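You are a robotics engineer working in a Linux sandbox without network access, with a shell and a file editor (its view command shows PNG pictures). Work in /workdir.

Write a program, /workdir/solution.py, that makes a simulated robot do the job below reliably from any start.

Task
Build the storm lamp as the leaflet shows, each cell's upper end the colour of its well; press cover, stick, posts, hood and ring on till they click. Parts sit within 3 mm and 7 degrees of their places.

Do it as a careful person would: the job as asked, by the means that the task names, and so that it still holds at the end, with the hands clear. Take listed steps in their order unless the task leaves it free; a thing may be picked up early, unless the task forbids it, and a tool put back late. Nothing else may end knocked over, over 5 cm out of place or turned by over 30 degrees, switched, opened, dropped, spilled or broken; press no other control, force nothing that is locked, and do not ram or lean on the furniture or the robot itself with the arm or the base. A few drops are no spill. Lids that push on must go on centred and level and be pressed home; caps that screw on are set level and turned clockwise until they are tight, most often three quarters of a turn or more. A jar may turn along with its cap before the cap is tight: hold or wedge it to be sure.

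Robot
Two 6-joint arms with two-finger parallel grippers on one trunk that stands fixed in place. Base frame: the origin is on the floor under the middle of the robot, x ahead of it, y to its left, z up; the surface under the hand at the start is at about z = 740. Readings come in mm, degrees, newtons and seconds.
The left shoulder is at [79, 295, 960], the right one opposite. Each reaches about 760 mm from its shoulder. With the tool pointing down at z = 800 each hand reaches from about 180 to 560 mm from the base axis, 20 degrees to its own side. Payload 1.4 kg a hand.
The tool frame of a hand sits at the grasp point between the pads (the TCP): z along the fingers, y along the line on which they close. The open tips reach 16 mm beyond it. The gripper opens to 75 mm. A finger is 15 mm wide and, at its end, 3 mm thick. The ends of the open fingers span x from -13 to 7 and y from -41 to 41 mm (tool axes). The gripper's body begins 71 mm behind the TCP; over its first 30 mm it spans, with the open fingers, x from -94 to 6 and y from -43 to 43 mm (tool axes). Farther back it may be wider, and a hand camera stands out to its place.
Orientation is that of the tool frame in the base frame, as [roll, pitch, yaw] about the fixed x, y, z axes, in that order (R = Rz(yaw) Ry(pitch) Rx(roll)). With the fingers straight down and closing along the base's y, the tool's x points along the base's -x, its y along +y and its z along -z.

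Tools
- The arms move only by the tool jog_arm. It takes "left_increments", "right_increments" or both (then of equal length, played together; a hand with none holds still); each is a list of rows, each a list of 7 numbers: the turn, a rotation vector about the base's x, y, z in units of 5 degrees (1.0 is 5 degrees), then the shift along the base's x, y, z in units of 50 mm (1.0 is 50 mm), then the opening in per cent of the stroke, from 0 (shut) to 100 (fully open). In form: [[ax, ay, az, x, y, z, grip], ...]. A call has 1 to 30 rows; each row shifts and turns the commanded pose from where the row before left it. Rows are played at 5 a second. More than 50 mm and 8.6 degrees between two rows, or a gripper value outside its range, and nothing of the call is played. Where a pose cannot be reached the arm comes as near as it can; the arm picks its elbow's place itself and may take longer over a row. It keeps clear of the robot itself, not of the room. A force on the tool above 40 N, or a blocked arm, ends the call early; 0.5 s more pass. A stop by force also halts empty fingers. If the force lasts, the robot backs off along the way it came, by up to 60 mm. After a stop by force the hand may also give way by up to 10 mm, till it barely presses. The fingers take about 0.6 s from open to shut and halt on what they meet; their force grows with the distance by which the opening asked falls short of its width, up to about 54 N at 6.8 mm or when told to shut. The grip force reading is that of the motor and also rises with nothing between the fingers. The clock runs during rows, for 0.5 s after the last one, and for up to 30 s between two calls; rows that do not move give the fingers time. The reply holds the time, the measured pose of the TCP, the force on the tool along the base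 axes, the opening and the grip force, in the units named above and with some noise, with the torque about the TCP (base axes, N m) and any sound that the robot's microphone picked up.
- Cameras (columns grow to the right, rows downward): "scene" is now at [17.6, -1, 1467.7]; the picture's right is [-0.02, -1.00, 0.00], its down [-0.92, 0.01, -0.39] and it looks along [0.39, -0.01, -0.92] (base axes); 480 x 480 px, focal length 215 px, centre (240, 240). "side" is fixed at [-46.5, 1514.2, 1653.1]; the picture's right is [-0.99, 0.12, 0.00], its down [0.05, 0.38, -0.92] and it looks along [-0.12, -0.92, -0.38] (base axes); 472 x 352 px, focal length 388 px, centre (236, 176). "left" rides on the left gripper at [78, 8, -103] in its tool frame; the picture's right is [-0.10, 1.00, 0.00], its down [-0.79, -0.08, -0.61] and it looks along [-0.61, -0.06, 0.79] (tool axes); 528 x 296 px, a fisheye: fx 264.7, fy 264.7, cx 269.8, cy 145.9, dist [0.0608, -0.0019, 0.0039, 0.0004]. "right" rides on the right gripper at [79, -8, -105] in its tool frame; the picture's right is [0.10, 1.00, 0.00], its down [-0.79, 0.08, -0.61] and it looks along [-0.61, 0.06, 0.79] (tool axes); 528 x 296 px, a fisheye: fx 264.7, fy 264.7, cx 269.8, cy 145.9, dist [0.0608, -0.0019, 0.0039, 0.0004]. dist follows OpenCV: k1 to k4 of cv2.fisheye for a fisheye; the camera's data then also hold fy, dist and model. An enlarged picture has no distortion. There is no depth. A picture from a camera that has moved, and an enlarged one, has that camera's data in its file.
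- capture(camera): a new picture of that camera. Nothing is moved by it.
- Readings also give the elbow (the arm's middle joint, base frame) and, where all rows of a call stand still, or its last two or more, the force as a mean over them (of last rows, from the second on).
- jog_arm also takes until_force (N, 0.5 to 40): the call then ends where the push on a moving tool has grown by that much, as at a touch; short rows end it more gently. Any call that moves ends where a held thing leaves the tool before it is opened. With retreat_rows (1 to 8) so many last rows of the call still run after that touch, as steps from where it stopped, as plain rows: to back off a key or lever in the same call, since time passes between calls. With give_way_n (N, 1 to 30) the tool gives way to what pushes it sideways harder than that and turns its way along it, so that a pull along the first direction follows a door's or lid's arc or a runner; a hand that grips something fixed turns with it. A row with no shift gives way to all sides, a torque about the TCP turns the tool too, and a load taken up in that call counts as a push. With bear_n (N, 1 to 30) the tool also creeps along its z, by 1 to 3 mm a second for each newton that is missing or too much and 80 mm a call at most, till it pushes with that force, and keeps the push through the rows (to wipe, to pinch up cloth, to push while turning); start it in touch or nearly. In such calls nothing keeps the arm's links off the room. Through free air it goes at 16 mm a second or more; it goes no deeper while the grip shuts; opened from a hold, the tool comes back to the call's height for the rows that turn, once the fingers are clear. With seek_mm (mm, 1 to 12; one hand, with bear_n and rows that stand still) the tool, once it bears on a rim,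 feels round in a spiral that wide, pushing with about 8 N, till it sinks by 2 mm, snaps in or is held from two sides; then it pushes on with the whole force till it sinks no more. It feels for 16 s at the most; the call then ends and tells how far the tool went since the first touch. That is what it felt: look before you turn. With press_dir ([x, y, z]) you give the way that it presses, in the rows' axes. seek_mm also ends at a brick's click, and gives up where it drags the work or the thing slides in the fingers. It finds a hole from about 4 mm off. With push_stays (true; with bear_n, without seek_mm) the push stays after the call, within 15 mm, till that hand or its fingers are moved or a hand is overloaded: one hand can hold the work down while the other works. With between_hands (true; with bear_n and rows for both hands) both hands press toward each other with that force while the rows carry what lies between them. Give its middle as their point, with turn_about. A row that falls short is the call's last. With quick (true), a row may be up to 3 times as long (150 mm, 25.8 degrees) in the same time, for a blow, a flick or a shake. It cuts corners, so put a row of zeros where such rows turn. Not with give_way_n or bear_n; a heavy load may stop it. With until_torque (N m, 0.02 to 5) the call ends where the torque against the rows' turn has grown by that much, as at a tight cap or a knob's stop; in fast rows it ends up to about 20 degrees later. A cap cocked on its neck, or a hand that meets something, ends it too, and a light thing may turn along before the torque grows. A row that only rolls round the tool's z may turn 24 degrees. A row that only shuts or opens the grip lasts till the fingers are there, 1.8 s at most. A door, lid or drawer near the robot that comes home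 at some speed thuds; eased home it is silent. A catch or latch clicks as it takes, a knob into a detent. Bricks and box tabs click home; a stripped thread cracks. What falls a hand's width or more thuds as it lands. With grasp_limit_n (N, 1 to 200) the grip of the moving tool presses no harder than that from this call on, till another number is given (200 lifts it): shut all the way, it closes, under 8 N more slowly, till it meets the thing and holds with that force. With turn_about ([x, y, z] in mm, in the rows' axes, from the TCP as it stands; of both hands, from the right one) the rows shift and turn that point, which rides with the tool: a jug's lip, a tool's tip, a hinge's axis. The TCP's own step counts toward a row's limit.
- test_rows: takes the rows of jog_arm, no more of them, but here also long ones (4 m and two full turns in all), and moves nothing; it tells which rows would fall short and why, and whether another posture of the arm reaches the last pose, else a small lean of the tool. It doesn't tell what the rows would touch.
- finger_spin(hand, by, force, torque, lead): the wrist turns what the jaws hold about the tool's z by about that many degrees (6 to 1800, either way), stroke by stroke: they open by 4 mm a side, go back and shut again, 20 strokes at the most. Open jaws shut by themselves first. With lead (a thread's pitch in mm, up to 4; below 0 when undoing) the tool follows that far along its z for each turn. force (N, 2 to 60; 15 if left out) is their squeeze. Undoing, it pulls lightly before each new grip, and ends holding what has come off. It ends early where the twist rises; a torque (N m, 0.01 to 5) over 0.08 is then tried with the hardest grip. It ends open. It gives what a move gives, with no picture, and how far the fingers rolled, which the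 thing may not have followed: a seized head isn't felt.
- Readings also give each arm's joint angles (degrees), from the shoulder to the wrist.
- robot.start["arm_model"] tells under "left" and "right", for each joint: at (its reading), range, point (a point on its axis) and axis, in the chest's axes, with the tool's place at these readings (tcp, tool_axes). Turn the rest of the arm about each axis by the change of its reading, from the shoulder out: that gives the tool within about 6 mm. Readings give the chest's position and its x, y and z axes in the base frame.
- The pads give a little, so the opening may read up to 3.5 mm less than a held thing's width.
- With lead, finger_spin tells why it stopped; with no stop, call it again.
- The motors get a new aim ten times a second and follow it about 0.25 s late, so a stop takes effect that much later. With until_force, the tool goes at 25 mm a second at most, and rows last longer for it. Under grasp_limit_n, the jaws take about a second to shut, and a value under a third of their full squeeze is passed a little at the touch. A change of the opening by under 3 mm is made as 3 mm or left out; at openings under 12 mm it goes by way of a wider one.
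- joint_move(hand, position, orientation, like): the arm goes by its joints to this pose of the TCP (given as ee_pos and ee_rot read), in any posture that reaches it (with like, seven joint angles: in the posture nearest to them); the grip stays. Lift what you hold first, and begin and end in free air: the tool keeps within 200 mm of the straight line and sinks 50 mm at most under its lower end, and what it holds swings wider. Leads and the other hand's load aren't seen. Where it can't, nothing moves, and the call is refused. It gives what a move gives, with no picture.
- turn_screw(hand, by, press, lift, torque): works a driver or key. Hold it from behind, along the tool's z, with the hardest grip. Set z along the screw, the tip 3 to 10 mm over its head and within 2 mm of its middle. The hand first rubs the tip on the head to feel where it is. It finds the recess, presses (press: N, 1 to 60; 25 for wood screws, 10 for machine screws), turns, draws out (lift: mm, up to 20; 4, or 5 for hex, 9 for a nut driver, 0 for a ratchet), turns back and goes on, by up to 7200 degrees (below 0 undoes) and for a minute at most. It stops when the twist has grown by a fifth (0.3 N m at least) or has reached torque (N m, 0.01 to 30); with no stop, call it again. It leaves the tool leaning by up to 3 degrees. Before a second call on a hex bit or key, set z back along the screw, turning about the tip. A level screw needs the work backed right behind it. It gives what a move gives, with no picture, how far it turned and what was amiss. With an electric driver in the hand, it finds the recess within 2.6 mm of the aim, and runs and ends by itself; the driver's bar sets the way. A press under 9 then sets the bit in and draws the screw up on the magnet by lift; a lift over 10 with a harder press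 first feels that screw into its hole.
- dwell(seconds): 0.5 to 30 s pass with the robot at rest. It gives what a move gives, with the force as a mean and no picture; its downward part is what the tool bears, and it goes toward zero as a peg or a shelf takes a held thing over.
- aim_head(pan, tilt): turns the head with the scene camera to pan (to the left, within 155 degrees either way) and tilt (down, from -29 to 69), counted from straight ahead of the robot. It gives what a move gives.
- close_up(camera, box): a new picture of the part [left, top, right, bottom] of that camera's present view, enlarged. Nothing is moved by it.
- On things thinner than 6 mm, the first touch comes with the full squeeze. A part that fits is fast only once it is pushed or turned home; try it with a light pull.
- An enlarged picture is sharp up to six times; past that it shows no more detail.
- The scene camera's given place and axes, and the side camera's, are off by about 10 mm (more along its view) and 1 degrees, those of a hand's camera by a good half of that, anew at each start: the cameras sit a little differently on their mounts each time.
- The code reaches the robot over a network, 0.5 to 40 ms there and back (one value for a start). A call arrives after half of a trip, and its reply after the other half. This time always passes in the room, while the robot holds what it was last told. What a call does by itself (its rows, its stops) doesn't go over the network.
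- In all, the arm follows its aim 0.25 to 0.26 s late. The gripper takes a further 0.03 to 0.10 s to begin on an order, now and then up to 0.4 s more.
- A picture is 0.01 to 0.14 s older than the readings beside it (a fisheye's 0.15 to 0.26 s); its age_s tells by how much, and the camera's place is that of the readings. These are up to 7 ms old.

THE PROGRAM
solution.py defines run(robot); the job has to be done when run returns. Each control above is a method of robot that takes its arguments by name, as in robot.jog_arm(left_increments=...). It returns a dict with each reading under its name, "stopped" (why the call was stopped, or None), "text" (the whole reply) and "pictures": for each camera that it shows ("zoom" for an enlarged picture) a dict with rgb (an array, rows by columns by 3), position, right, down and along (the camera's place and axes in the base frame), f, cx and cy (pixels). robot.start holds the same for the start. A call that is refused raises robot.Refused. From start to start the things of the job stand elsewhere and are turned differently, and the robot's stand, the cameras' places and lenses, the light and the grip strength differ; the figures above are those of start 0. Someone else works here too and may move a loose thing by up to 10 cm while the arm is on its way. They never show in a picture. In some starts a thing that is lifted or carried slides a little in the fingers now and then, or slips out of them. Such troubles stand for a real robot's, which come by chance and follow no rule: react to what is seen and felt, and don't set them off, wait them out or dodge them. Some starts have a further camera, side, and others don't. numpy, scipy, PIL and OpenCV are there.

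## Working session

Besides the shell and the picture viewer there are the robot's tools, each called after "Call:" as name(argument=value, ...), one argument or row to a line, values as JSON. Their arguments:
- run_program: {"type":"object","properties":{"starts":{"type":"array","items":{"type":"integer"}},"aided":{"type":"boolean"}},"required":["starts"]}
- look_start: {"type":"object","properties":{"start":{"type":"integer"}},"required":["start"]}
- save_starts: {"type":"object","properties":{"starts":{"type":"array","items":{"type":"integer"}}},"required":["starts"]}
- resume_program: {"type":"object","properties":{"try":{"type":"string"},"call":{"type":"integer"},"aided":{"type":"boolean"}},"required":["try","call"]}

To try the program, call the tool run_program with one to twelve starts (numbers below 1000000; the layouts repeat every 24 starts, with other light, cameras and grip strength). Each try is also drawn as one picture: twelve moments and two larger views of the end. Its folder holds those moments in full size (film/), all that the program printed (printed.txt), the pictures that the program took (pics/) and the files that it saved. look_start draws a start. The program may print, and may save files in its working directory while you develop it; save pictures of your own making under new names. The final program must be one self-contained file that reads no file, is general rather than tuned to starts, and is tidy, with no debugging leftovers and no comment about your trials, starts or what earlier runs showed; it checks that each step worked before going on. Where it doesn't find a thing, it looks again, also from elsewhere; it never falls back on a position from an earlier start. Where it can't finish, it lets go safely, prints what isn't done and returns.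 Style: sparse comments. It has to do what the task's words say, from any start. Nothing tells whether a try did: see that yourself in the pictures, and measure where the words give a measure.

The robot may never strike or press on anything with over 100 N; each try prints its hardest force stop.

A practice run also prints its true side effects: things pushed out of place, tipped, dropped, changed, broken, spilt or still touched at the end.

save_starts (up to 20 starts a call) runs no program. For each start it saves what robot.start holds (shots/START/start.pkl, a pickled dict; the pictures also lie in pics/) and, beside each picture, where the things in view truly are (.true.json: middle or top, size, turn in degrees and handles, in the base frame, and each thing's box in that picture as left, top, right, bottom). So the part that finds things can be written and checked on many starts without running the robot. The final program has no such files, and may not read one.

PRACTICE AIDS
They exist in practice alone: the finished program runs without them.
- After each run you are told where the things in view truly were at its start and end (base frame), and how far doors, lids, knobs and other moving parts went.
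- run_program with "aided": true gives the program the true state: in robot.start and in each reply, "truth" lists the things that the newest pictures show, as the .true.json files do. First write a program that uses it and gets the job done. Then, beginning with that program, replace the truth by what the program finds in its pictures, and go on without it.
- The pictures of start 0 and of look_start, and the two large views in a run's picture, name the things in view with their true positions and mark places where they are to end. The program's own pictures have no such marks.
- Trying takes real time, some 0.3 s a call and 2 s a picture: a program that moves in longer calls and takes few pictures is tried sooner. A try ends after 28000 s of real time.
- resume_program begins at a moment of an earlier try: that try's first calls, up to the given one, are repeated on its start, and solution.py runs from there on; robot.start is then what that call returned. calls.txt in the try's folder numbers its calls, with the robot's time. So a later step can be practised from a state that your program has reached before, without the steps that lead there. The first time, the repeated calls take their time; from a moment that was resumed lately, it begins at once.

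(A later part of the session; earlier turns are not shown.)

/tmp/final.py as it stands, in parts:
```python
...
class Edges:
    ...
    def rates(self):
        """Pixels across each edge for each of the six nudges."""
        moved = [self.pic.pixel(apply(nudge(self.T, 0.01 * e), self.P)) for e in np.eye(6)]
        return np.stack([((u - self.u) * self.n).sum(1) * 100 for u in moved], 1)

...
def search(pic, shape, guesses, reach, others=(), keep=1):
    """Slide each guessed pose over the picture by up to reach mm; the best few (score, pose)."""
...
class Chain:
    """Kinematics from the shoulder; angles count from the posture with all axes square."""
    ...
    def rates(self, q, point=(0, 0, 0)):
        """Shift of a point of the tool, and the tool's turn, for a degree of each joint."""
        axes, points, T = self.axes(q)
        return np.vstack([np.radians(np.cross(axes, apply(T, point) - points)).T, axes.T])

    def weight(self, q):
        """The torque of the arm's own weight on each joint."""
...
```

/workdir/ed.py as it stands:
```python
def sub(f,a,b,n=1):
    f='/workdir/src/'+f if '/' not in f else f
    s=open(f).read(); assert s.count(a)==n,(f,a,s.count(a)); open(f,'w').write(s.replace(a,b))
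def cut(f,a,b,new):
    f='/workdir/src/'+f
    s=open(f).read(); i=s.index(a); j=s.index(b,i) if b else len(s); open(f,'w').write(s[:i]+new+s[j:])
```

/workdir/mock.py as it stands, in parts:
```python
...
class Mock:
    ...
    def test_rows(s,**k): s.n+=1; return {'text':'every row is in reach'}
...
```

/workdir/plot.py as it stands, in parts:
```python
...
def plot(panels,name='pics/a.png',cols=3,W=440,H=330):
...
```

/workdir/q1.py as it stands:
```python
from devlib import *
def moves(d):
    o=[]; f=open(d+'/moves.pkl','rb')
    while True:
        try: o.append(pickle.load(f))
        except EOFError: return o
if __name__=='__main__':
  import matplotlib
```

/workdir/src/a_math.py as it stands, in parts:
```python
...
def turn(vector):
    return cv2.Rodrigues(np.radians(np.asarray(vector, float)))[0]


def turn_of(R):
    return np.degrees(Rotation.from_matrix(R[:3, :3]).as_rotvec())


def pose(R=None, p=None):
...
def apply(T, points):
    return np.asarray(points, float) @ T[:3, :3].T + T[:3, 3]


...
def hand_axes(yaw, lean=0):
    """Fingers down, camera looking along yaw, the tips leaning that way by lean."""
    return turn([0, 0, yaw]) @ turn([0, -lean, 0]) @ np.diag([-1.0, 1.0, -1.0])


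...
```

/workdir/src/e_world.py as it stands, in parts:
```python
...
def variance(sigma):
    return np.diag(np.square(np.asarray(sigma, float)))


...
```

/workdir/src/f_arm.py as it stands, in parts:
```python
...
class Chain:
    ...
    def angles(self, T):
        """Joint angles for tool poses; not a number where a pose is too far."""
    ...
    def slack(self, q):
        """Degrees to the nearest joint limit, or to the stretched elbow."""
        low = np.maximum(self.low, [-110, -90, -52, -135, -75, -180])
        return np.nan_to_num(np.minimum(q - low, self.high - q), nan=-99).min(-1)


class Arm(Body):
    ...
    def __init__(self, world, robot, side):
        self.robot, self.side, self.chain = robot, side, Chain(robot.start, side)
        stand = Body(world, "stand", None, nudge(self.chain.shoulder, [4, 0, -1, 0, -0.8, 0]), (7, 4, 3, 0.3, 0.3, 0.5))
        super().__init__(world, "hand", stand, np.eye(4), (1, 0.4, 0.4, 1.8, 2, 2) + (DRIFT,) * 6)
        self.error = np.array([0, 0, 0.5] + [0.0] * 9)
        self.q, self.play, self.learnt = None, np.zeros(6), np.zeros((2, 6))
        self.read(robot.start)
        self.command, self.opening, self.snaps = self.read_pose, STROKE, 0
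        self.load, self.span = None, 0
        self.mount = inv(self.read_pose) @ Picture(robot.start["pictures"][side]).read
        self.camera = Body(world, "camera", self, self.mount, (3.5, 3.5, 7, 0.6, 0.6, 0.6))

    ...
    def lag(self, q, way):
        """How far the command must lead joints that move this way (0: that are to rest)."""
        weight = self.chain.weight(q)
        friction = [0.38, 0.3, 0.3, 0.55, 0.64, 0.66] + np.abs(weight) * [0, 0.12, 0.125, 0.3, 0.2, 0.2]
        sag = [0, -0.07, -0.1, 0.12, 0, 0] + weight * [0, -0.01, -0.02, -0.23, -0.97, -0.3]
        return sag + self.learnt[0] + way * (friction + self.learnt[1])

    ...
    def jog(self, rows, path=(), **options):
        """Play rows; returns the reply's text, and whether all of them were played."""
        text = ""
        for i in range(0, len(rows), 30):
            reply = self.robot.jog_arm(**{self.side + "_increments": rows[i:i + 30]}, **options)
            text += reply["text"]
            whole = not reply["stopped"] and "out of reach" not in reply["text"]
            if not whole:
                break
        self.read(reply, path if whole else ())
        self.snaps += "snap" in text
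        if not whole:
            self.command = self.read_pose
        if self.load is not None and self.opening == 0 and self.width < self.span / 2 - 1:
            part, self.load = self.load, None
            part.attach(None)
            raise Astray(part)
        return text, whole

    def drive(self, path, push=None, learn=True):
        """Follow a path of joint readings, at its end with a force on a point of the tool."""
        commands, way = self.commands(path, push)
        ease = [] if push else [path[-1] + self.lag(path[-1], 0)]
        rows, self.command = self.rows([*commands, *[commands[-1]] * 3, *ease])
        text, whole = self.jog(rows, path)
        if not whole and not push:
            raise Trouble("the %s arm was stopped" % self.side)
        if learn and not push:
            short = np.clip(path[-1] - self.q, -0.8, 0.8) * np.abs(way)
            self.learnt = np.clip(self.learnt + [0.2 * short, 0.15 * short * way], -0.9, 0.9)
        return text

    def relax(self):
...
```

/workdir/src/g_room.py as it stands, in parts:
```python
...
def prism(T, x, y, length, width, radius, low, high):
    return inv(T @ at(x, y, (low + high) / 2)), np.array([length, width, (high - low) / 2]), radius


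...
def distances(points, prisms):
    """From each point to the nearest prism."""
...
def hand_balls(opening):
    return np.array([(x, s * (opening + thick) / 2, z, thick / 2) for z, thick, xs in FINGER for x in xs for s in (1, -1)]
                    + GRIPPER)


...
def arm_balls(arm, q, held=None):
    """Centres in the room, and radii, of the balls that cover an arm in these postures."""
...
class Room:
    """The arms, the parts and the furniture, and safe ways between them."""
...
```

View /workdir/pics/a.png

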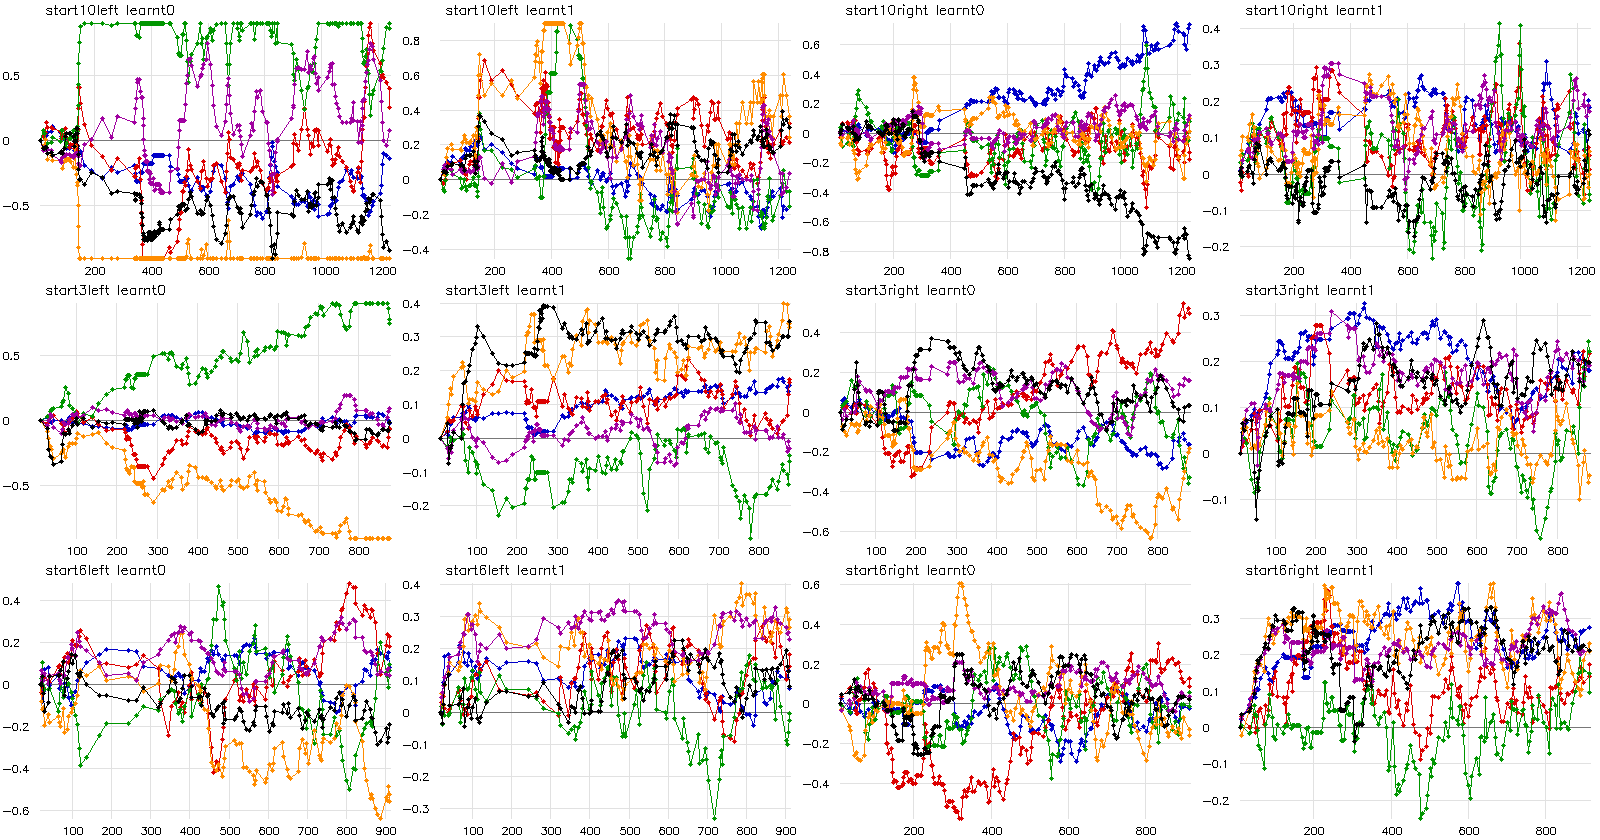

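```bash
cd /workdir; cat > q5.py <<'E'
from q1 import *
from plot import plot
import glob
P=[]
for d in sys.argv[1:]:
    M=moves(d); j=pickle.load(open(sorted(glob.glob(d+'/ck_s0*'))[0],'rb'))
    for arm in j.arms:
        side=arm.side; arm.learnt=np.zeros((2,6)); arm.learnt[1]=[.17,.12,.05,.15,.15,.15]
        m=[x for x in M if x['side']==side and not x['push'] and x['learn'] and np.abs(x['way']).min()>0]
        D=[]
        for x in m:
            A=arm.chain.pose(x['cmd'][-1]); B=arm.chain.pose(x['q']+arm.lag(x['q'],x['way']))
            D.append(np.r_[B[:3,3]-A[:3,3],turn_of(B[:3,:3]@A[:3,:3].T)])
        D=np.array(D); n=[x['n'] for x in m]
        P.append((d[9:]+side+' pos',[(n,D[:,k].clip(-15,15),1) for k in range(3)]))
        P.append((d[9:]+side+' rot',[(n,D[:,3+k].clip(-2,2),1) for k in range(3)]))
plot(P,cols=4,W=400,H=280)
E
python q5.py runs/031_start10 runs/031_start3 runs/031_start6; grep -n -E "STOP|TEXT|TEST|TROUBLE|INJECT" runs/031_start10/log.txt | cut -c1-330 | head -20
```

```text
69:146 STOP left hand out of reach, approached as far as the arm can: row 1 (row 1: the arm would meet the robot's body; s
70:146 TROUBLE the left arm was stopped
119:203 STOP stopped in row 9 (right hand): the held thing left the tool; the commanded pose is now the measured one
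120:203 TROUBLE the black cell is not where it should be
313:    341 TEXT heard: thud
536:511 INJECT drop stick [461.  76. 831.]
537:513 TROUBLE the stick is not where it should be
593:606 TROUBLE the stick is lost
654:701 TROUBLE the stick is lost
718:805 TROUBLE the stick is lost
795:929 TROUBLE the stick is lost
861:1038 TROUBLE the stick is lost
922:1148 TROUBLE the stick is not where it should be
982:1237 TROUBLE the stick is lost
```

View /workdir/pics/a.png

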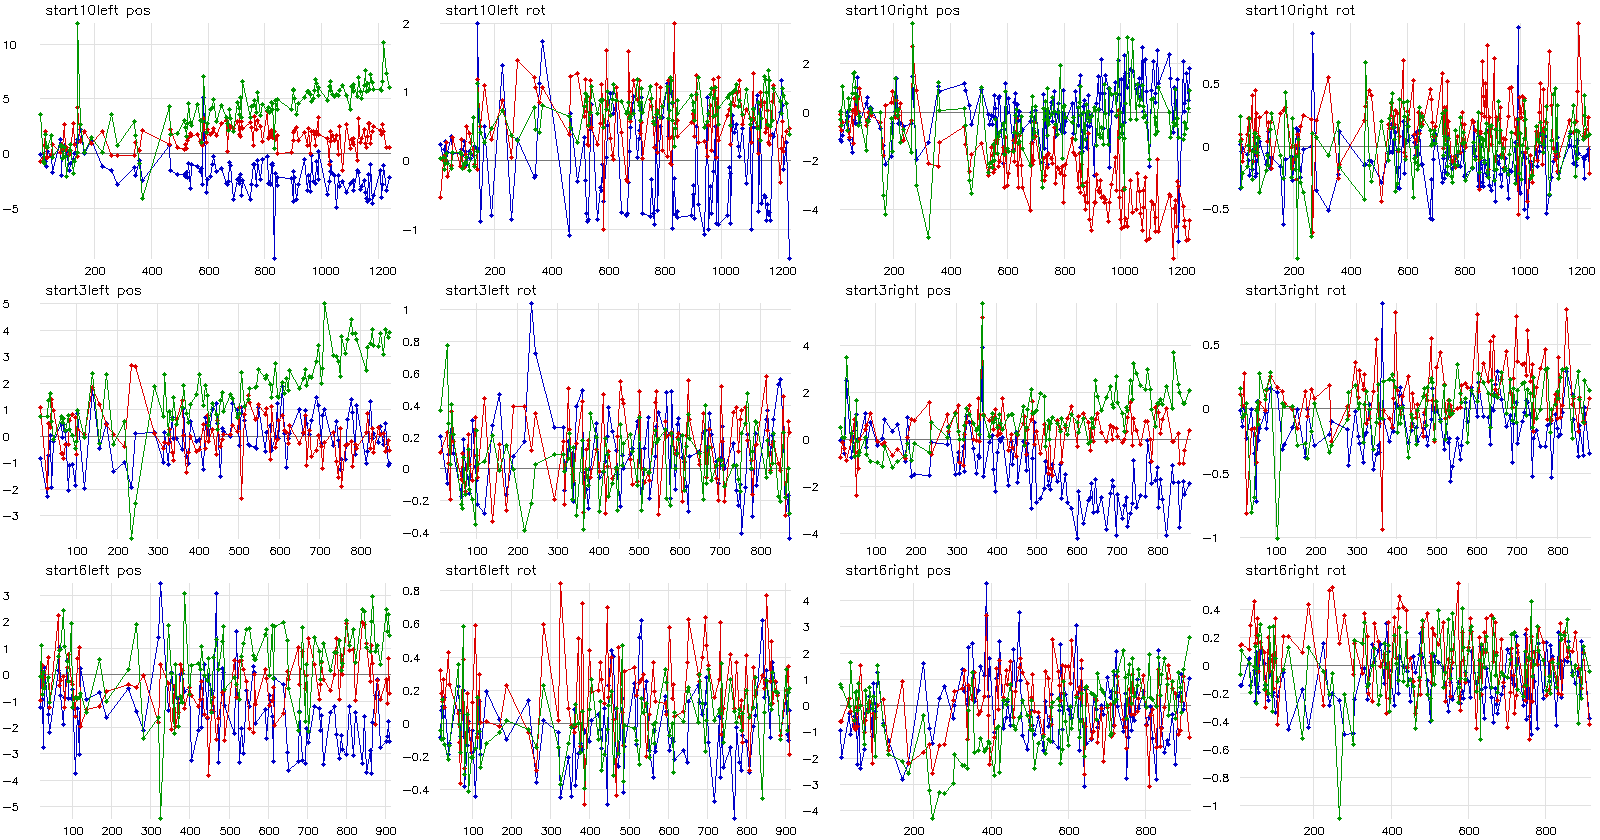

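```bash
cd /workdir; cat > q6.py <<'E'
from q1 import *
import glob,re
data=[]
for d in sorted(glob.glob('runs/031_start*')):
    M=moves(d); j=pickle.load(open(sorted(glob.glob(d+'/ck_s0*'))[0],'rb'))
    stops=[(int(l.split()[0]),'left' if 'left hand' in l else 'right') for l in open(d+'/log.txt') if ' STOP' in l]
    for arm in j.arms:
        arm.learnt=np.zeros((2,6)); rows=[]; last=0
        for x in M:
            if x['side']!=arm.side: continue
            reset=any(last<n<=x['n'] and s==arm.side for n,s in stops)
            if x['push'] or not x['learn']: continue
            last=x['n']
            rows.append(dict(r=x['cmd'][-1]-x['q']-arm.lag(x['q'],x['way']),old=x['path'][-1]-x['q'],way=x['way'],Ji=np.linalg.inv(arm.chain.rates(x['q'])),reset=reset,n=x['n'],
                 size=np.abs(x['path'][-1]-x['q0']),w=arm.chain.weight(x['q']),load=x['load'],q=x['q'],last=np.abs(x['path'][-1]-x['path'][-2])))
        data.append(rows)
pickle.dump(data,open('/tmp/lagdata.pkl','wb'))
E
python q6.py; cat > q7.py <<'E'
import numpy as np,pickle
np.set_printoptions(precision=3,suppress=True,linewidth=160)
data=pickle.load(open('/tmp/lagdata.pkl','rb'))
def run(qp=.1,qr=.01,q0=.03,q1=.01,keep=.97,R=.15,s0=.1,s1=.12,clip=.6,small=False):
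    E=[];
    for rows in data:
        x=np.zeros(18); x[12:]=[.15,.12,.05,.15,.15,.12]; P=np.diag(np.r_[[1]*3,[.1]*3,[s0]*6,[s1]*6]**2)
        for r in rows:
            if r['reset']: P[:6,:6]+=np.diag([3,3,3,.6,.6,.6])**2
            F=np.r_[[1]*6,[keep]*6,[1]*6]; x*=F; P=P*F*F[:,None]+np.diag(np.r_[[qp]*3,[qr]*3,[q0]*6,[q1]*6]**2)
            H=np.hstack([r['Ji'],np.eye(6),np.diag(r['way'])]); u=r['way']!=0
            e=r['r']-H@x; E.append(np.where(u&((r['size']<3) if small else True),e,np.nan))
            H=H[u]; K=P@H.T@np.linalg.inv(H@P@H.T+R**2*np.eye(u.sum())); x+=K@e[u].clip(-clip,clip); P-=K@H@P
    return np.nanmean(np.abs(E),0)
if __name__=='__main__':
  for small in (False,True):
    print('old',np.nanmean([np.where((r['way']!=0)&((r['size']<3) if small else True),np.abs(r['old']),np.nan) for rows in data for r in rows],0))
    print('new',run(small=small))
  for k,vs in dict(qp=(0,.03,.2,.4),qr=(0,.03),q0=(0,.015,.06,.1),q1=(0,.03),keep=(.8,.9,1),clip=(.3,2)).items():
    for v in vs: e=run(**{k:v}); print(k,v,e,e.mean().round(4))
E
python q7.py
```

```text
old [0.135 0.262 0.353 0.309 0.184 0.19 ]
new [0.122 0.21  0.278 0.239 0.186 0.171]
old [0.126 0.295 0.317 0.286 0.182 0.167]
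new [0.107 0.218 0.261 0.226 0.19  0.16 ]
qp 0 [0.126 0.212 0.289 0.247 0.19  0.177] 0.207
qp 0.03 [0.124 0.21  0.283 0.244 0.188 0.174] 0.2038
qp 0.2 [0.125 0.211 0.282 0.238 0.184 0.171] 0.2019
qp 0.4 [0.13  0.216 0.294 0.241 0.182 0.174] 0.2061
qr 0 [0.122 0.21  0.279 0.239 0.184 0.17 ] 0.2007
qr 0.03 [0.123 0.211 0.278 0.241 0.189 0.173] 0.2024
q0 0 [0.129 0.209 0.278 0.247 0.203 0.176] 0.2069
q0 0.015 [0.124 0.209 0.277 0.241 0.193 0.173] 0.2026
q0 0.06 [0.123 0.213 0.284 0.239 0.18  0.172] 0.2018
q0 0.1 [0.126 0.219 0.292 0.244 0.178 0.177] 0.2059
q1 0 [0.127 0.211 0.276 0.238 0.184 0.171] 0.2011
q1 0.03 [0.124 0.213 0.282 0.244 0.189 0.174] 0.2044
keep 0.8 [0.128 0.208 0.276 0.245 0.199 0.175] 0.2052
keep 0.9 [0.126 0.208 0.276 0.242 0.195 0.175] 0.2037
keep 1 [0.121 0.211 0.282 0.239 0.181 0.168] 0.2002
clip 0.3 [0.124 0.211 0.279 0.243 0.19  0.169] 0.2026
clip 2 [0.122 0.21  0.279 0.24  0.178 0.174] 0.2003
```

```bash
cd /workdir; cat > q8.py <<'E'
from q7 import *
from plot import plot
qp,qr,q0,q1,R=.1,.005,.035,.005,.15
O=[]
for rows in data:
    x=np.zeros(18); x[12:]=[.15,.12,.05,.15,.15,.12]; P=np.diag(np.r_[[1]*3,[.1]*3,[.1]*6,[.12]*6]**2)
    for r in rows:
        if r['reset']: P[:6,:6]+=np.diag([3,3,3,.6,.6,.6])**2
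        P=P+np.diag(np.r_[[qp]*3,[qr]*3,[q0]*6,[q1]*6]**2)
        H=np.hstack([r['Ji'],np.eye(6),np.diag(r['way'])]); u=r['way']!=0
        e=r['r']-H@x; O.append({**r,'e':e})
        H=H[u]; K=P@H.T@np.linalg.inv(H@P@H.T+R**2*np.eye(u.sum())); x+=K@e[u].clip(-.6,.6); P-=K@H@P
    print(x[12:],x[6:12])
g=lambda k:np.array([o[k] for o in O])
e,way,size,w,q,last=map(g,('e','way','size','w','q','last'))
P=[]
for j in (1,2,3):
    for name,X in (('logsize',np.log10(size[:,j]+.01)),('w',w[:,j]),('q',q[:,j]),('loglast',np.log10(last[:,j]+.01))):
        P.append(('J%d %s'%(j+1,name),[(X[way[:,j]==s],e[way[:,j]==s,j].clip(-1.5,1.5)) for s in(1,-1)]))
plot(P,cols=4,W=400,H=300)
E
python q8.py
```

```text
[-0.009  0.127 -0.13   0.174  0.116  0.158] [-0.158 -0.687  0.866 -0.79   0.532 -0.662]
[ 0.152  0.02  -0.045  0.031  0.123  0.011] [ 0.008  0.099  0.076 -0.188  0.063 -0.087]
[ 0.273  0.097 -0.037  0.083  0.179  0.251] [-0.114  0.03  -0.07  -0.027  0.011  0.052]
[0.076 0.073 0.007 0.256 0.135 0.091] [-0.248 -0.152  0.089 -0.208  0.53   0.518]
[ 0.187  0.031  0.151 -0.004  0.291  0.165] [ 0.044 -0.077 -0.042  0.103  0.134  0.213]
[0.283 0.09  0.173 0.303 0.258 0.138] [-0.123  0.     0.258 -0.297  0.152  0.15 ]
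[ 0.135  0.085 -0.058  0.285  0.003  0.287] [-0.148 -0.104  0.318 -0.468  0.179  0.219]
[0.241 0.177 0.072 0.004 0.192 0.181] [-0.126 -0.063  0.01  -0.044  0.175  0.057]
[0.119 0.147 0.01  0.262 0.257 0.105] [-0.08  -0.016  0.491 -0.693  0.036  0.019]
[0.25  0.109 0.037 0.226 0.252 0.237] [-0.067  0.052  0.054 -0.084  0.114  0.041]
[ 0.067  0.079  0.287  0.228  0.068 -0.001] [ 0.407  0.609 -0.156 -0.145 -0.333 -0.045]
[ 0.074  0.162 -0.004  0.277  0.247  0.037] [ 0.1    0.132 -0.077 -0.145  0.118 -0.176]
```

View /workdir/pics/a.png

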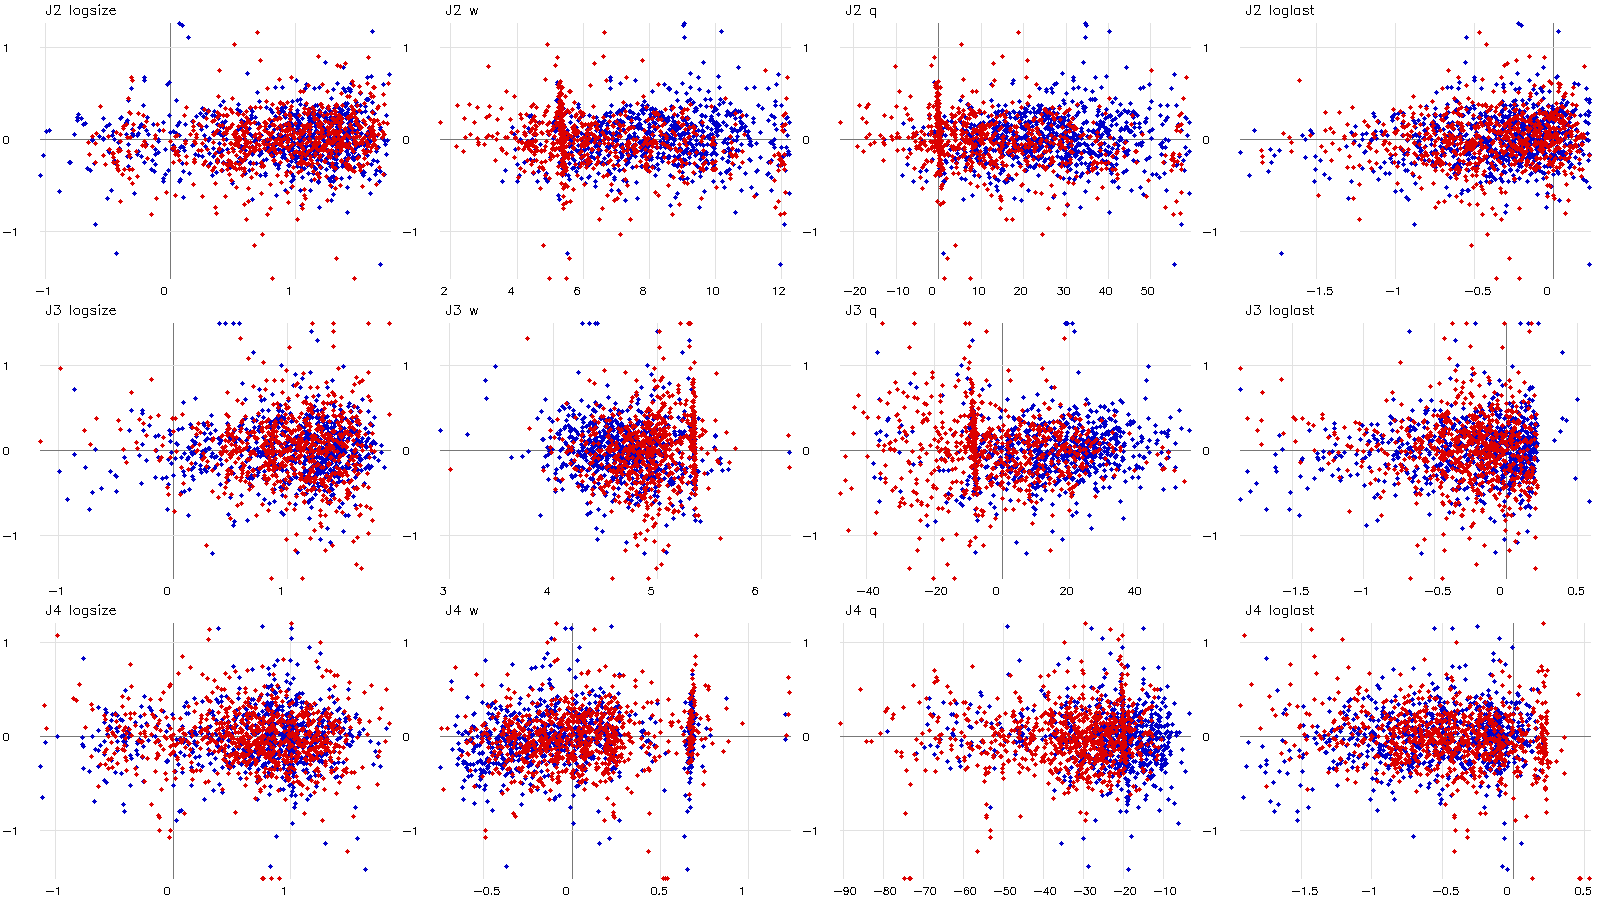

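```bash
cd /workdir; cat > q9.py <<'E'
from ed import *
sub('f_arm.py','''        self.q, self.play, self.learnt = None, np.zeros(6), np.zeros((2, 6))
''','''        self.q, self.play, self.learnt = None, np.zeros(6), np.zeros((2, 6))
        self.unsure = variance([1] * 3 + [0.1] * 15)
''')
sub('f_arm.py','''friction = [0.38, 0.3, 0.3, 0.55, 0.64, 0.66]''','''friction = [0.53, 0.39, 0.34, 0.72, 0.8, 0.79]''')
sub('f_arm.py','''            self.command = self.read_pose
        if self.load''','''            self.command = self.read_pose
            self.unsure[:6, :6] += variance([3, 3, 3, 0.8, 0.8, 0.8])
        if self.load''')
sub('f_arm.py','''        if learn and not push:
            short = np.clip(path[-1] - self.q, -0.8, 0.8) * np.abs(way)
            self.learnt = np.clip(self.learnt + [0.2 * short, 0.15 * short * way], -0.9, 0.9)
        return text
''','''        if learn and not push and way.any():
            self.learn(np.clip(path[-1] - self.q, -0.7, 0.7), way)
        return text

    def learn(self, short, way):
        """Correct the commanded pose, the sag and the friction by how far the joints have fallen short."""
        H = np.hstack([np.linalg.pinv(self.chain.rates(self.q)), np.eye(6), np.diag(way)])[way != 0]
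        P = self.unsure + variance([0.12] * 3 + [0.005] * 3 + [0.02] * 6 + [0.005] * 6)
        gain = P @ H.T @ np.linalg.inv(H @ P @ H.T + 0.04 * np.eye(len(H)))
        d, self.unsure = gain @ short[way != 0], P - gain @ H @ P
        self.command = pose(turn(-d[3:6]) @ self.command[:3, :3], self.command[:3, 3] - d[:3])
        self.learnt = self.learnt * [[0.99], [1]] + d[6:].reshape(2, 6)
''')
E
python q9.py
cat > solution.py <<'E'
import sys; sys.path.insert(0,'/workdir')
from devlib import *
def run(robot):
    j=Room(robot); rng=np.random.default_rng(int(abs(robot.start['left_ee_pos'][0]*10))); out=[]
    while len(out)<700:
        arm=j.arms[rng.integers(2)]; s=1 if arm.side=='left' else -1
        p=np.array([rng.uniform(150,330),s*rng.uniform(-150,330),rng.uniform(755,930)])
        head=np.degrees(np.arctan2(p[1]-s*300,p[0]-60))
        T=pose(turn(rng.normal(0,4,3))@hand_axes(head+rng.uniform(-170,170),rng.uniform(-30,50)),p)
        q=arm.chain.angles(inv(arm.chain.shoulder)@T)
        if not arm.chain.slack(q)>6: continue
        c,r=arm_balls(arm,q-arm.error[:6],hand_balls(75)); c=apply(arm.chain.shoulder@inv(arm.parent.T),c)
        body=[prism(arm.chain.shoulder,0,0,0,0,56,0,120),prism(at(),-50,0,200,400,0,830,893)]
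        n=len(hand_balls(75)); d=(distances(c,body)-r)[:n].min()
        if not -8<d<32: continue
        T1=pose(T[:3,:3],T[:3,3]+[70,0,20]); q1=arm.chain.angles(inv(arm.chain.shoulder)@T1)
        if not arm.chain.slack(q1)>4: continue
        op=float(rng.choice([0,45,100])); rows=[]; last=arm.command
        mid=arm.chain.shoulder@arm.chain.pose(np.array([(arm.q+q1)/2]))[0]; mid[0,3]+=20
        for X in (mid,T1,T):
            rows.append([*map(float,turn_of(X[:3,:3]@last[:3,:3].T)/5),*map(float,(X[:3,3]-last[:3,3])/50),op]); last=X
        try: t=robot.test_rows(**{arm.side+'_increments':rows})['text']
        except robot.Refused as e: t='REFUSED '+str(e)
        out.append(dict(side=arm.side,T=T,q=q,op=op,d=d,text=t))
    pickle.dump((out,robot.start['arm_model'],robot.start['chest position']),open('body.pkl','wb')); print(len(out))
E
```

```text
(no output)
```

Call:
run_program(
  starts=[0,1],
  aided=true,
)

```text
start 0: the program ran to its end; ended at 20 s after 700 calls; force stops 0; side effects: none; picture: runs/032_start0/film.png
truly, at the start (base frame, mm): lamp base middle [274.0, 5.0, 757.0], turned 101.0 degrees; lamp cell middle [433.0, -7.0, 765.0], turned -90.0 degrees; lamp cell middle [361.0, 38.0, 765.0], turned 112.0 degrees; lamp cell middle [215.0, 120.0, 770.0], turned 90.0 degrees; lamp cell middle [280.0, 120.0, 770.0], turned 90.0 degrees; reflector middle [318.0, -307.0, 753.0], turned 77.0 degrees; clear globe middle [406.0, -291.0, 784.0], turned -83.0 degrees; cell cover middle [221.0, -185.0, 770.0], turned -137.0 degrees; light stick middle [415.0, 200.0, 781.0], turned -90.0 degrees; guard post middle [350.0, 200.0, 798.0], turned -90.0 degrees; guard post middle [350.0, 120.0, 798.0], turned -90.0 degrees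; lamp hood middle [391.0, -139.0, 756.0], turned -43.0 degrees; carrying ring middle [230.0, 290.0, 748.0], turned 51.0 degrees; lamp parts board middle [315.0, 160.0, 749.0], turned -90.0 degrees; cross divider middle [314.0, 485.0, 782.0], turned -90.0 degrees; cross divider middle [262.0, 485.0, 782.0], turned -90.0 degrees
truly, at the end (base frame, mm): lamp base middle [274.0, 5.0, 757.0], turned 101.0 degrees; lamp cell middle [433.0, -7.0, 765.0], turned -90.0 degrees; lamp cell middle [361.0, 38.0, 765.0], turned 112.0 degrees; lamp cell middle [215.0, 120.0, 770.0], turned 90.0 degrees; lamp cell middle [280.0, 120.0, 770.0], turned 90.0 degrees; reflector middle [318.0, -307.0, 753.0], turned 77.0 degrees; clear globe middle [406.0, -291.0, 784.0], turned -83.0 degrees; cell cover middle [221.0, -185.0, 770.0], turned -137.0 degrees; light stick middle [415.0, 200.0, 781.0], turned -90.0 degrees; guard post middle [350.0, 200.0, 798.0], turned -90.0 degrees; guard post middle [350.0, 120.0, 798.0], turned -90.0 degrees; lamp hood middle [391.0, -139.0, 756.0], turned -43.0 degrees; carrying ring middle [230.0, 290.0, 748.0], turned 51.0 degrees; lamp parts board middle [315.0, 160.0, 749.0], turned -90.0 degrees; cross divider middle [314.0, 485.0, 782.0], turned -90.0 degrees; cross divider middle [262.0, 485.0, 782.0], turned -90.0 degrees
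700

start 1: the program ran to its end; ended at 25 s after 700 calls; force stops 0; side effects: none; picture: runs/032_start1/film.png
truly, at the start (base frame, mm): lamp base middle [302.0, -6.0, 757.0], turned -102.0 degrees; lamp cell middle [418.0, -82.0, 765.0], turned -8.0 degrees; lamp cell middle [270.0, 259.0, 765.0], turned -40.0 degrees; lamp cell middle [221.0, 99.0, 770.0], turned 90.0 degrees; lamp cell middle [286.0, 99.0, 770.0], turned 90.0 degrees; reflector middle [416.0, -373.0, 753.0], turned -30.0 degrees; clear globe middle [200.0, -358.0, 784.0], turned -33.0 degrees; cell cover middle [247.0, -174.0, 770.0], turned -150.0 degrees; light stick middle [421.0, 179.0, 781.0], turned -90.0 degrees; guard post middle [356.0, 179.0, 798.0], turned -90.0 degrees; guard post middle [356.0, 99.0, 798.0], turned -90.0 degrees; lamp hood middle [394.0, -224.0, 756.0], turned -9.0 degrees; carrying ring middle [375.0, 320.0, 748.0], turned -133.0 degrees; lamp parts board middle [321.0, 139.0, 749.0], turned -90.0 degrees; storm lamp leaflet middle [574.0, 2.0, 873.0], turned -90.0 degrees; cross divider middle [262.0, 485.0, 782.0], turned -90.0 degrees
truly, at the end (base frame, mm): lamp base middle [302.0, -6.0, 757.0], turned -102.0 degrees; lamp cell middle [418.0, -82.0, 765.0], turned -8.0 degrees; lamp cell middle [270.0, 259.0, 765.0], turned -40.0 degrees; lamp cell middle [221.0, 99.0, 770.0], turned 90.0 degrees; lamp cell middle [286.0, 99.0, 770.0], turned 90.0 degrees; reflector middle [416.0, -373.0, 753.0], turned -30.0 degrees; clear globe middle [200.0, -358.0, 784.0], turned -33.0 degrees; cell cover middle [247.0, -174.0, 770.0], turned -150.0 degrees; light stick middle [421.0, 179.0, 781.0], turned -90.0 degrees; guard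 post middle [356.0, 179.0, 798.0], turned -90.0 degrees; guard post middle [356.0, 99.0, 798.0], turned -90.0 degrees; lamp hood middle [394.0, -224.0, 756.0], turned -9.0 degrees; carrying ring middle [375.0, 320.0, 748.0], turned -133.0 degrees; lamp parts board middle [321.0, 139.0, 749.0], turned -90.0 degrees; storm lamp leaflet middle [574.0, 2.0, 873.0], turned -90.0 degrees; cross divider middle [262.0, 485.0, 782.0], turned -90.0 degrees
700
```

```bash
cd /workdir; cat > b1.py <<'E'
from devlib import *
import re,collections
O=[]
for s in (0,1):
    out,model,chest=pickle.load(open('runs/032_start%d/body.pkl'%s,'rb'))
    for o in out: o['chain']=Chain({'arm_model':model,'chest position':np.array(chest)},o['side']); O.append(o)
if __name__=='__main__':
    print(collections.Counter(re.sub(r'[\d.]+','#',o['text'])[:230] for o in O).most_common(12))
    print([o['text'] for o in O if 'every' not in o['text']][:3])
E
python b1.py
```

```text
[('every row is in reach', 837), ('left hand would fall short: row #, # (row #: the arm would meet the other arm; short by # mm and # degrees; no clear posture reaches the last pose from here)', 42), ("right hand would fall short: row # (row #: the arm would meet the robot's body; short by # mm and # degrees; no clear posture reaches the last pose from here; it does with the tool turned by [-#, #, #] degrees about the base axes)", 38), ("right hand would fall short: row # (row #: the arm would meet the robot's body; short by # mm and # degrees; no clear posture reaches the last pose from here)", 35), ("right hand would fall short: row # (row #: the arm would meet the robot's body; short by # mm and # degrees; no clear posture reaches the last pose from here; it does with the tool turned by [-#, #, -#] degrees about the base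 axes", 32), ('left hand would fall short: row #, # (row #: the arm would meet the other arm; short by # mm and # degrees; no clear posture reaches the last pose from here; it does with the tool turned by [-#, #, -#] degrees about the base axes)', 29), ('left hand would fall short: row #, #, # (row #: the arm would meet the other arm; short by # mm and # degrees; no clear posture reaches the last pose from here)', 29), ('left hand would fall short: row #, # (row #: the arm would meet the other arm; short by # mm and # degrees; no clear posture reaches the last pose from here; it does with the tool turned by [-#, -#, #] degrees about the base axes)', 28), ('left hand would fall short: row #, # (row #: the arm would meet the other arm; short by # mm and # degrees; no clear posture reaches the last pose from here; it does with the tool turned by [-#, #, #] degrees about the base axes)', 27), ('left hand would fall short: row #, # (row #: the arm would meet the other arm; short by # mm and # degrees; no clear posture reaches the last pose from here; it does with the tool turned by [-#, -#, -#] degrees about the base axes', 23), ('right hand would fall short: row #, # (row #: the arm would meet the other arm; short by # mm and # degrees; another posture of the arm reaches the last pose)', 21), ("left hand would fall short: row # (row #: the arm would meet the robot's body; short by # mm and # degrees; no clear posture reaches the last pose from here; it does with the tool turned by [-#, #, -#] degrees about the base axes)", 18)]
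['left hand would fall short: row 2, 3 (row 2: the arm would meet the other arm; short by 169.0 mm and 34.0 degrees; no clear posture reaches the last pose from here)', "right hand would fall short: row 3 (row 3: the arm would meet the robot's body; short by 24.0 mm and 0.0 degrees; no clear posture reaches the last pose from here; it does with the tool turned by [-5.0, 27.0, -11.0] degrees about the base axes)", "left hand would fall short: row 3 (row 3: the arm would meet the robot's body; short by 18.0 mm and 0.0 degrees; no clear posture reaches the last pose from here; it does with the tool turned by [-4.0, 29.0, 7.0] degrees about the base axes)"]
```

```bash
cd /workdir; cat > b2.py <<'E'
from b1 import *
from plot import plot
S=[]
for o in O:
    t=o['text']
    if 'every' in t: o['short']=0
    elif "row 3 (row 3: the arm would meet the robot's body" in t: o['short']=float(re.search(r'short by ([\d.]+)',t)[1])
    else: continue
    S.append(o)
def model(o,balls,plate=(150,830,893),col=56):
    ch=o['chain']; c=apply(o['T'],balls[:,:3])
    d1=(distances(c,[prism(at(),plate[0]-200,0,200,400,0,plate[1],plate[2])])-balls[:,3]); d2=(distances(c,[prism(ch.shoulder,0,0,0,0,col,0,120)])-balls[:,3])
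    return d1.min(),d2.min(),d1.argmin()
if __name__=='__main__':
    sh=np.array([o['short'] for o in S]); op=np.array([o['op'] for o in S]); print(len(S),(sh>0).sum())
    m=np.array([model(o,OPEN_HAND) for o in S]); m2=np.array([model(o,hand_balls(75)) for o in S])
    j=np.random.rand(len(S))
    plot([('OPEN_HAND',[(m[op==k,:2].min(1),sh[op==k]+j[op==k]) for k in(0,45,100)]),('plain',[(m2[op==k,:2].min(1),sh[op==k]+j[op==k]) for k in(0,45,100)]),
      ('ball',[(m2[sh==0,2]+j[sh==0],m2[sh==0,0]),(m2[sh>0,2]+j[sh>0],m2[sh>0,0])]),
      ('plate vs column',[(m2[sh==0,1].clip(0,60),m2[sh==0,0]),(m2[sh>0,1].clip(0,60),m2[sh>0,0])]),
      ('y',[(np.array([o['T'][1,3] for o in S])[k],m2[k,0]) for k in(sh==0,sh>0)]),
      ('z',[(np.array([o['T'][2,3] for o in S])[k],m2[k,0]) for k in(sh==0,sh>0)]),
      ],cols=3,W=520,H=400)
    for i,b in enumerate(hand_balls(75)):
        if i>=50: print(i,b)
E
python b2.py
```

```text
1036 199
50 [-12. -28. -86.  22.]
51 [-12.   0. -86.  22.]
52 [-12.  28. -86.  22.]
53 [-44. -28. -86.  22.]
54 [-44.   0. -86.  22.]
55 [-44.  28. -86.  22.]
56 [-76. -28. -86.  22.]
57 [-76.   0. -86.  22.]
58 [-76.  28. -86.  22.]
59 [ -44.    0. -120.   34.]
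60 [ -44.    0. -160.   34.]
61 [  87.    0. -113.   28.]
62 [  50.    0. -125.   16.]
63 [  15.    0. -128.   16.]
```

View /workdir/pics/a.png

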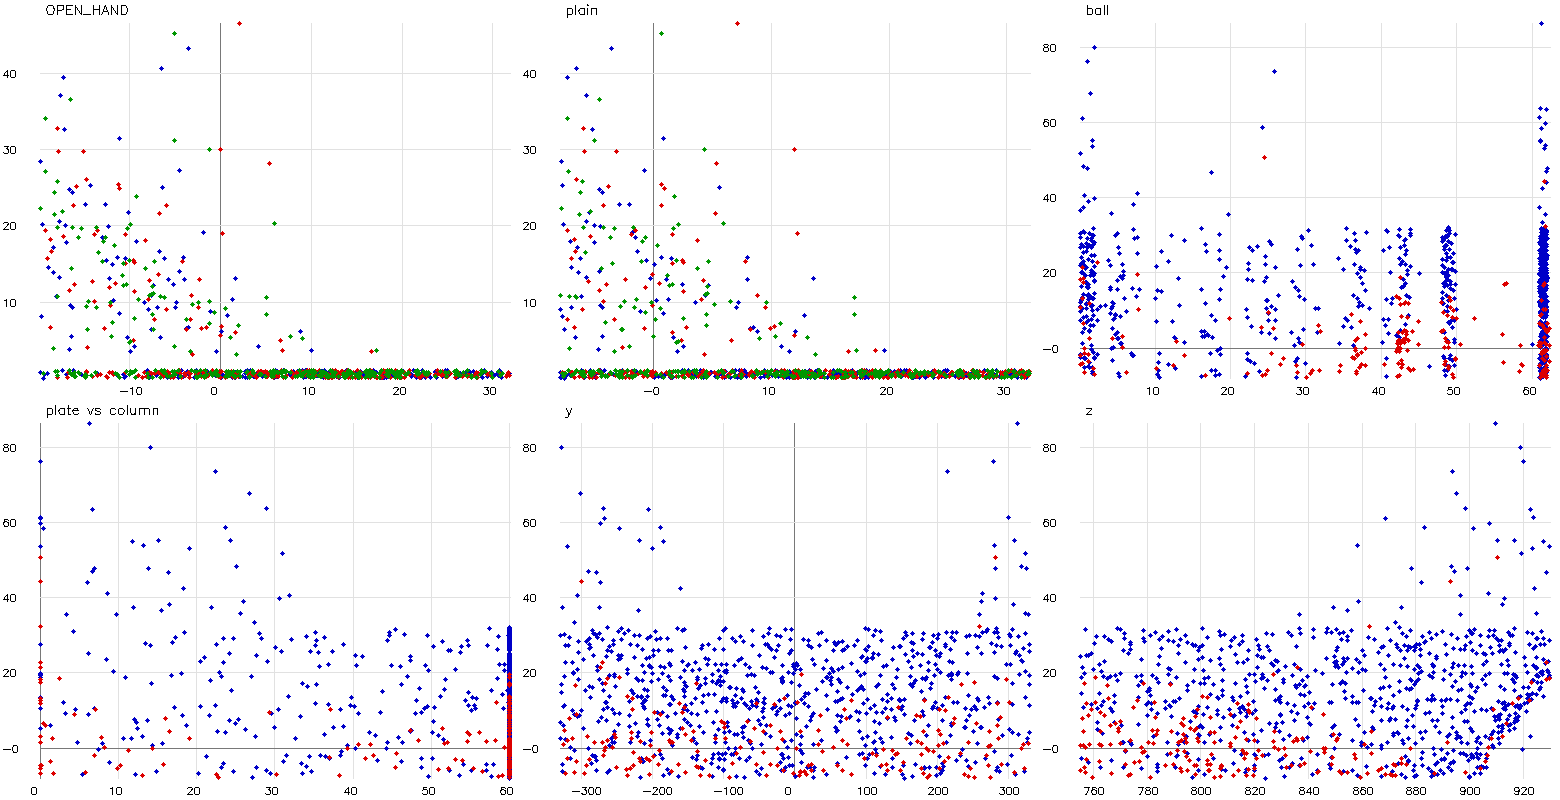

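```bash
cd /workdir; cat > b3.py <<'E'
from b2 import *
from scipy.optimize import least_squares
T=np.array([o['T'] for o in S]); sh=np.array([o['short'] for o in S]); sy=np.array([1 if o['side']=='left' else -1 for o in S])
SH=np.array([o['chain'].shoulder[:3,3] for o in S])
back=np.array([70,0,20])/np.hypot(70,20)
def dist(p,T):
    B=p[4:].reshape(-1,4); B=np.vstack([B,B*[1,-1,1,1]])
    c=np.einsum('nab,kb->nka',T[:,:3,:3],B[:,:3])+T[:,None,:3,3]
    d1=distances(c,[prism(at(),-50,0,200,400,0,p[0],p[1])]); d2=distances(c-SH[:,None],[prism(at(),0,0,0,0,p[2],0,p[3])])
    return (np.minimum(d1,d2)-B[:,3]).min(1)
T2=T.copy(); T2[:,:3,3]+=sh[:,None]*back
def res(p):
    d=dist(p,T); 
    return np.r_[np.maximum(0,-d[sh==0]-1.5),.6*dist(p,T2)[sh>0],np.maximum(0,d[sh>0]),.02*(p-p0)]
rng=np.random.default_rng(0); best=None
for k in range(14):
    p0=np.r_[830,893,56,120,np.ravel([[0,35,5,12],[-10,45,-30,20],[-50,45,-55,25],[-5,50,-65,25],[-70,30,-86,30],[87,0,-113,32],[-44,0,-140,45]])].astype(float)
    r=least_squares(res,p0+rng.normal(0,7,len(p0))*(k>0),loss='soft_l1',f_scale=2,diff_step=None,max_nfev=60); d=dist(r.x,T)
    print(round(r.cost),(d[sh>0]>0).sum(),(d[sh==0]<0).sum(),d[sh>0].max().round(1),d[sh==0].min().round(1))
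    if best is None or r.cost<best.cost: best=r
p=best.x; print(p[:4]); print(p[4:].reshape(-1,4)); d=dist(p,T)
plot([('fit',[(d,sh+np.random.rand(len(d)))]),('res',[(sh[sh>0],dist(p,T2)[sh>0])])],cols=2,W=600,H=400)
E
OMP_NUM_THREADS=1 python b3.py
```

```text
285 7 45 6.6 -7.7
292 5 48 4.8 -8.4
261 5 49 5.1 -8.5
293 7 50 3.6 -9.0
228 7 42 8.8 -7.1
257 5 45 7.7 -7.6
266 8 40 4.7 -9.8
2287 39 116 49.3 -20.9
288 7 39 9.5 -8.4
252 6 42 6.9 -8.6
271 8 55 3.9 -8.7
230 6 43 6.8 -8.4
283 7 44 6.3 -7.9
1465 24 85 67.6 -14.3
[796.25 853.42  51.29 119.91]
[[   6.33   40.69   11.72   15.46]
 [  -9.78   29.78  -19.98   37.84]
 [ -56.15   39.44  -71.01   40.12]
 [  -0.9    44.84  -59.55   33.22]
 [ -91.44   59.59  -61.41   18.57]
 [  95.1    -7.94 -125.43   19.39]
 [ -44.33   -0.1  -139.63   44.62]]
```

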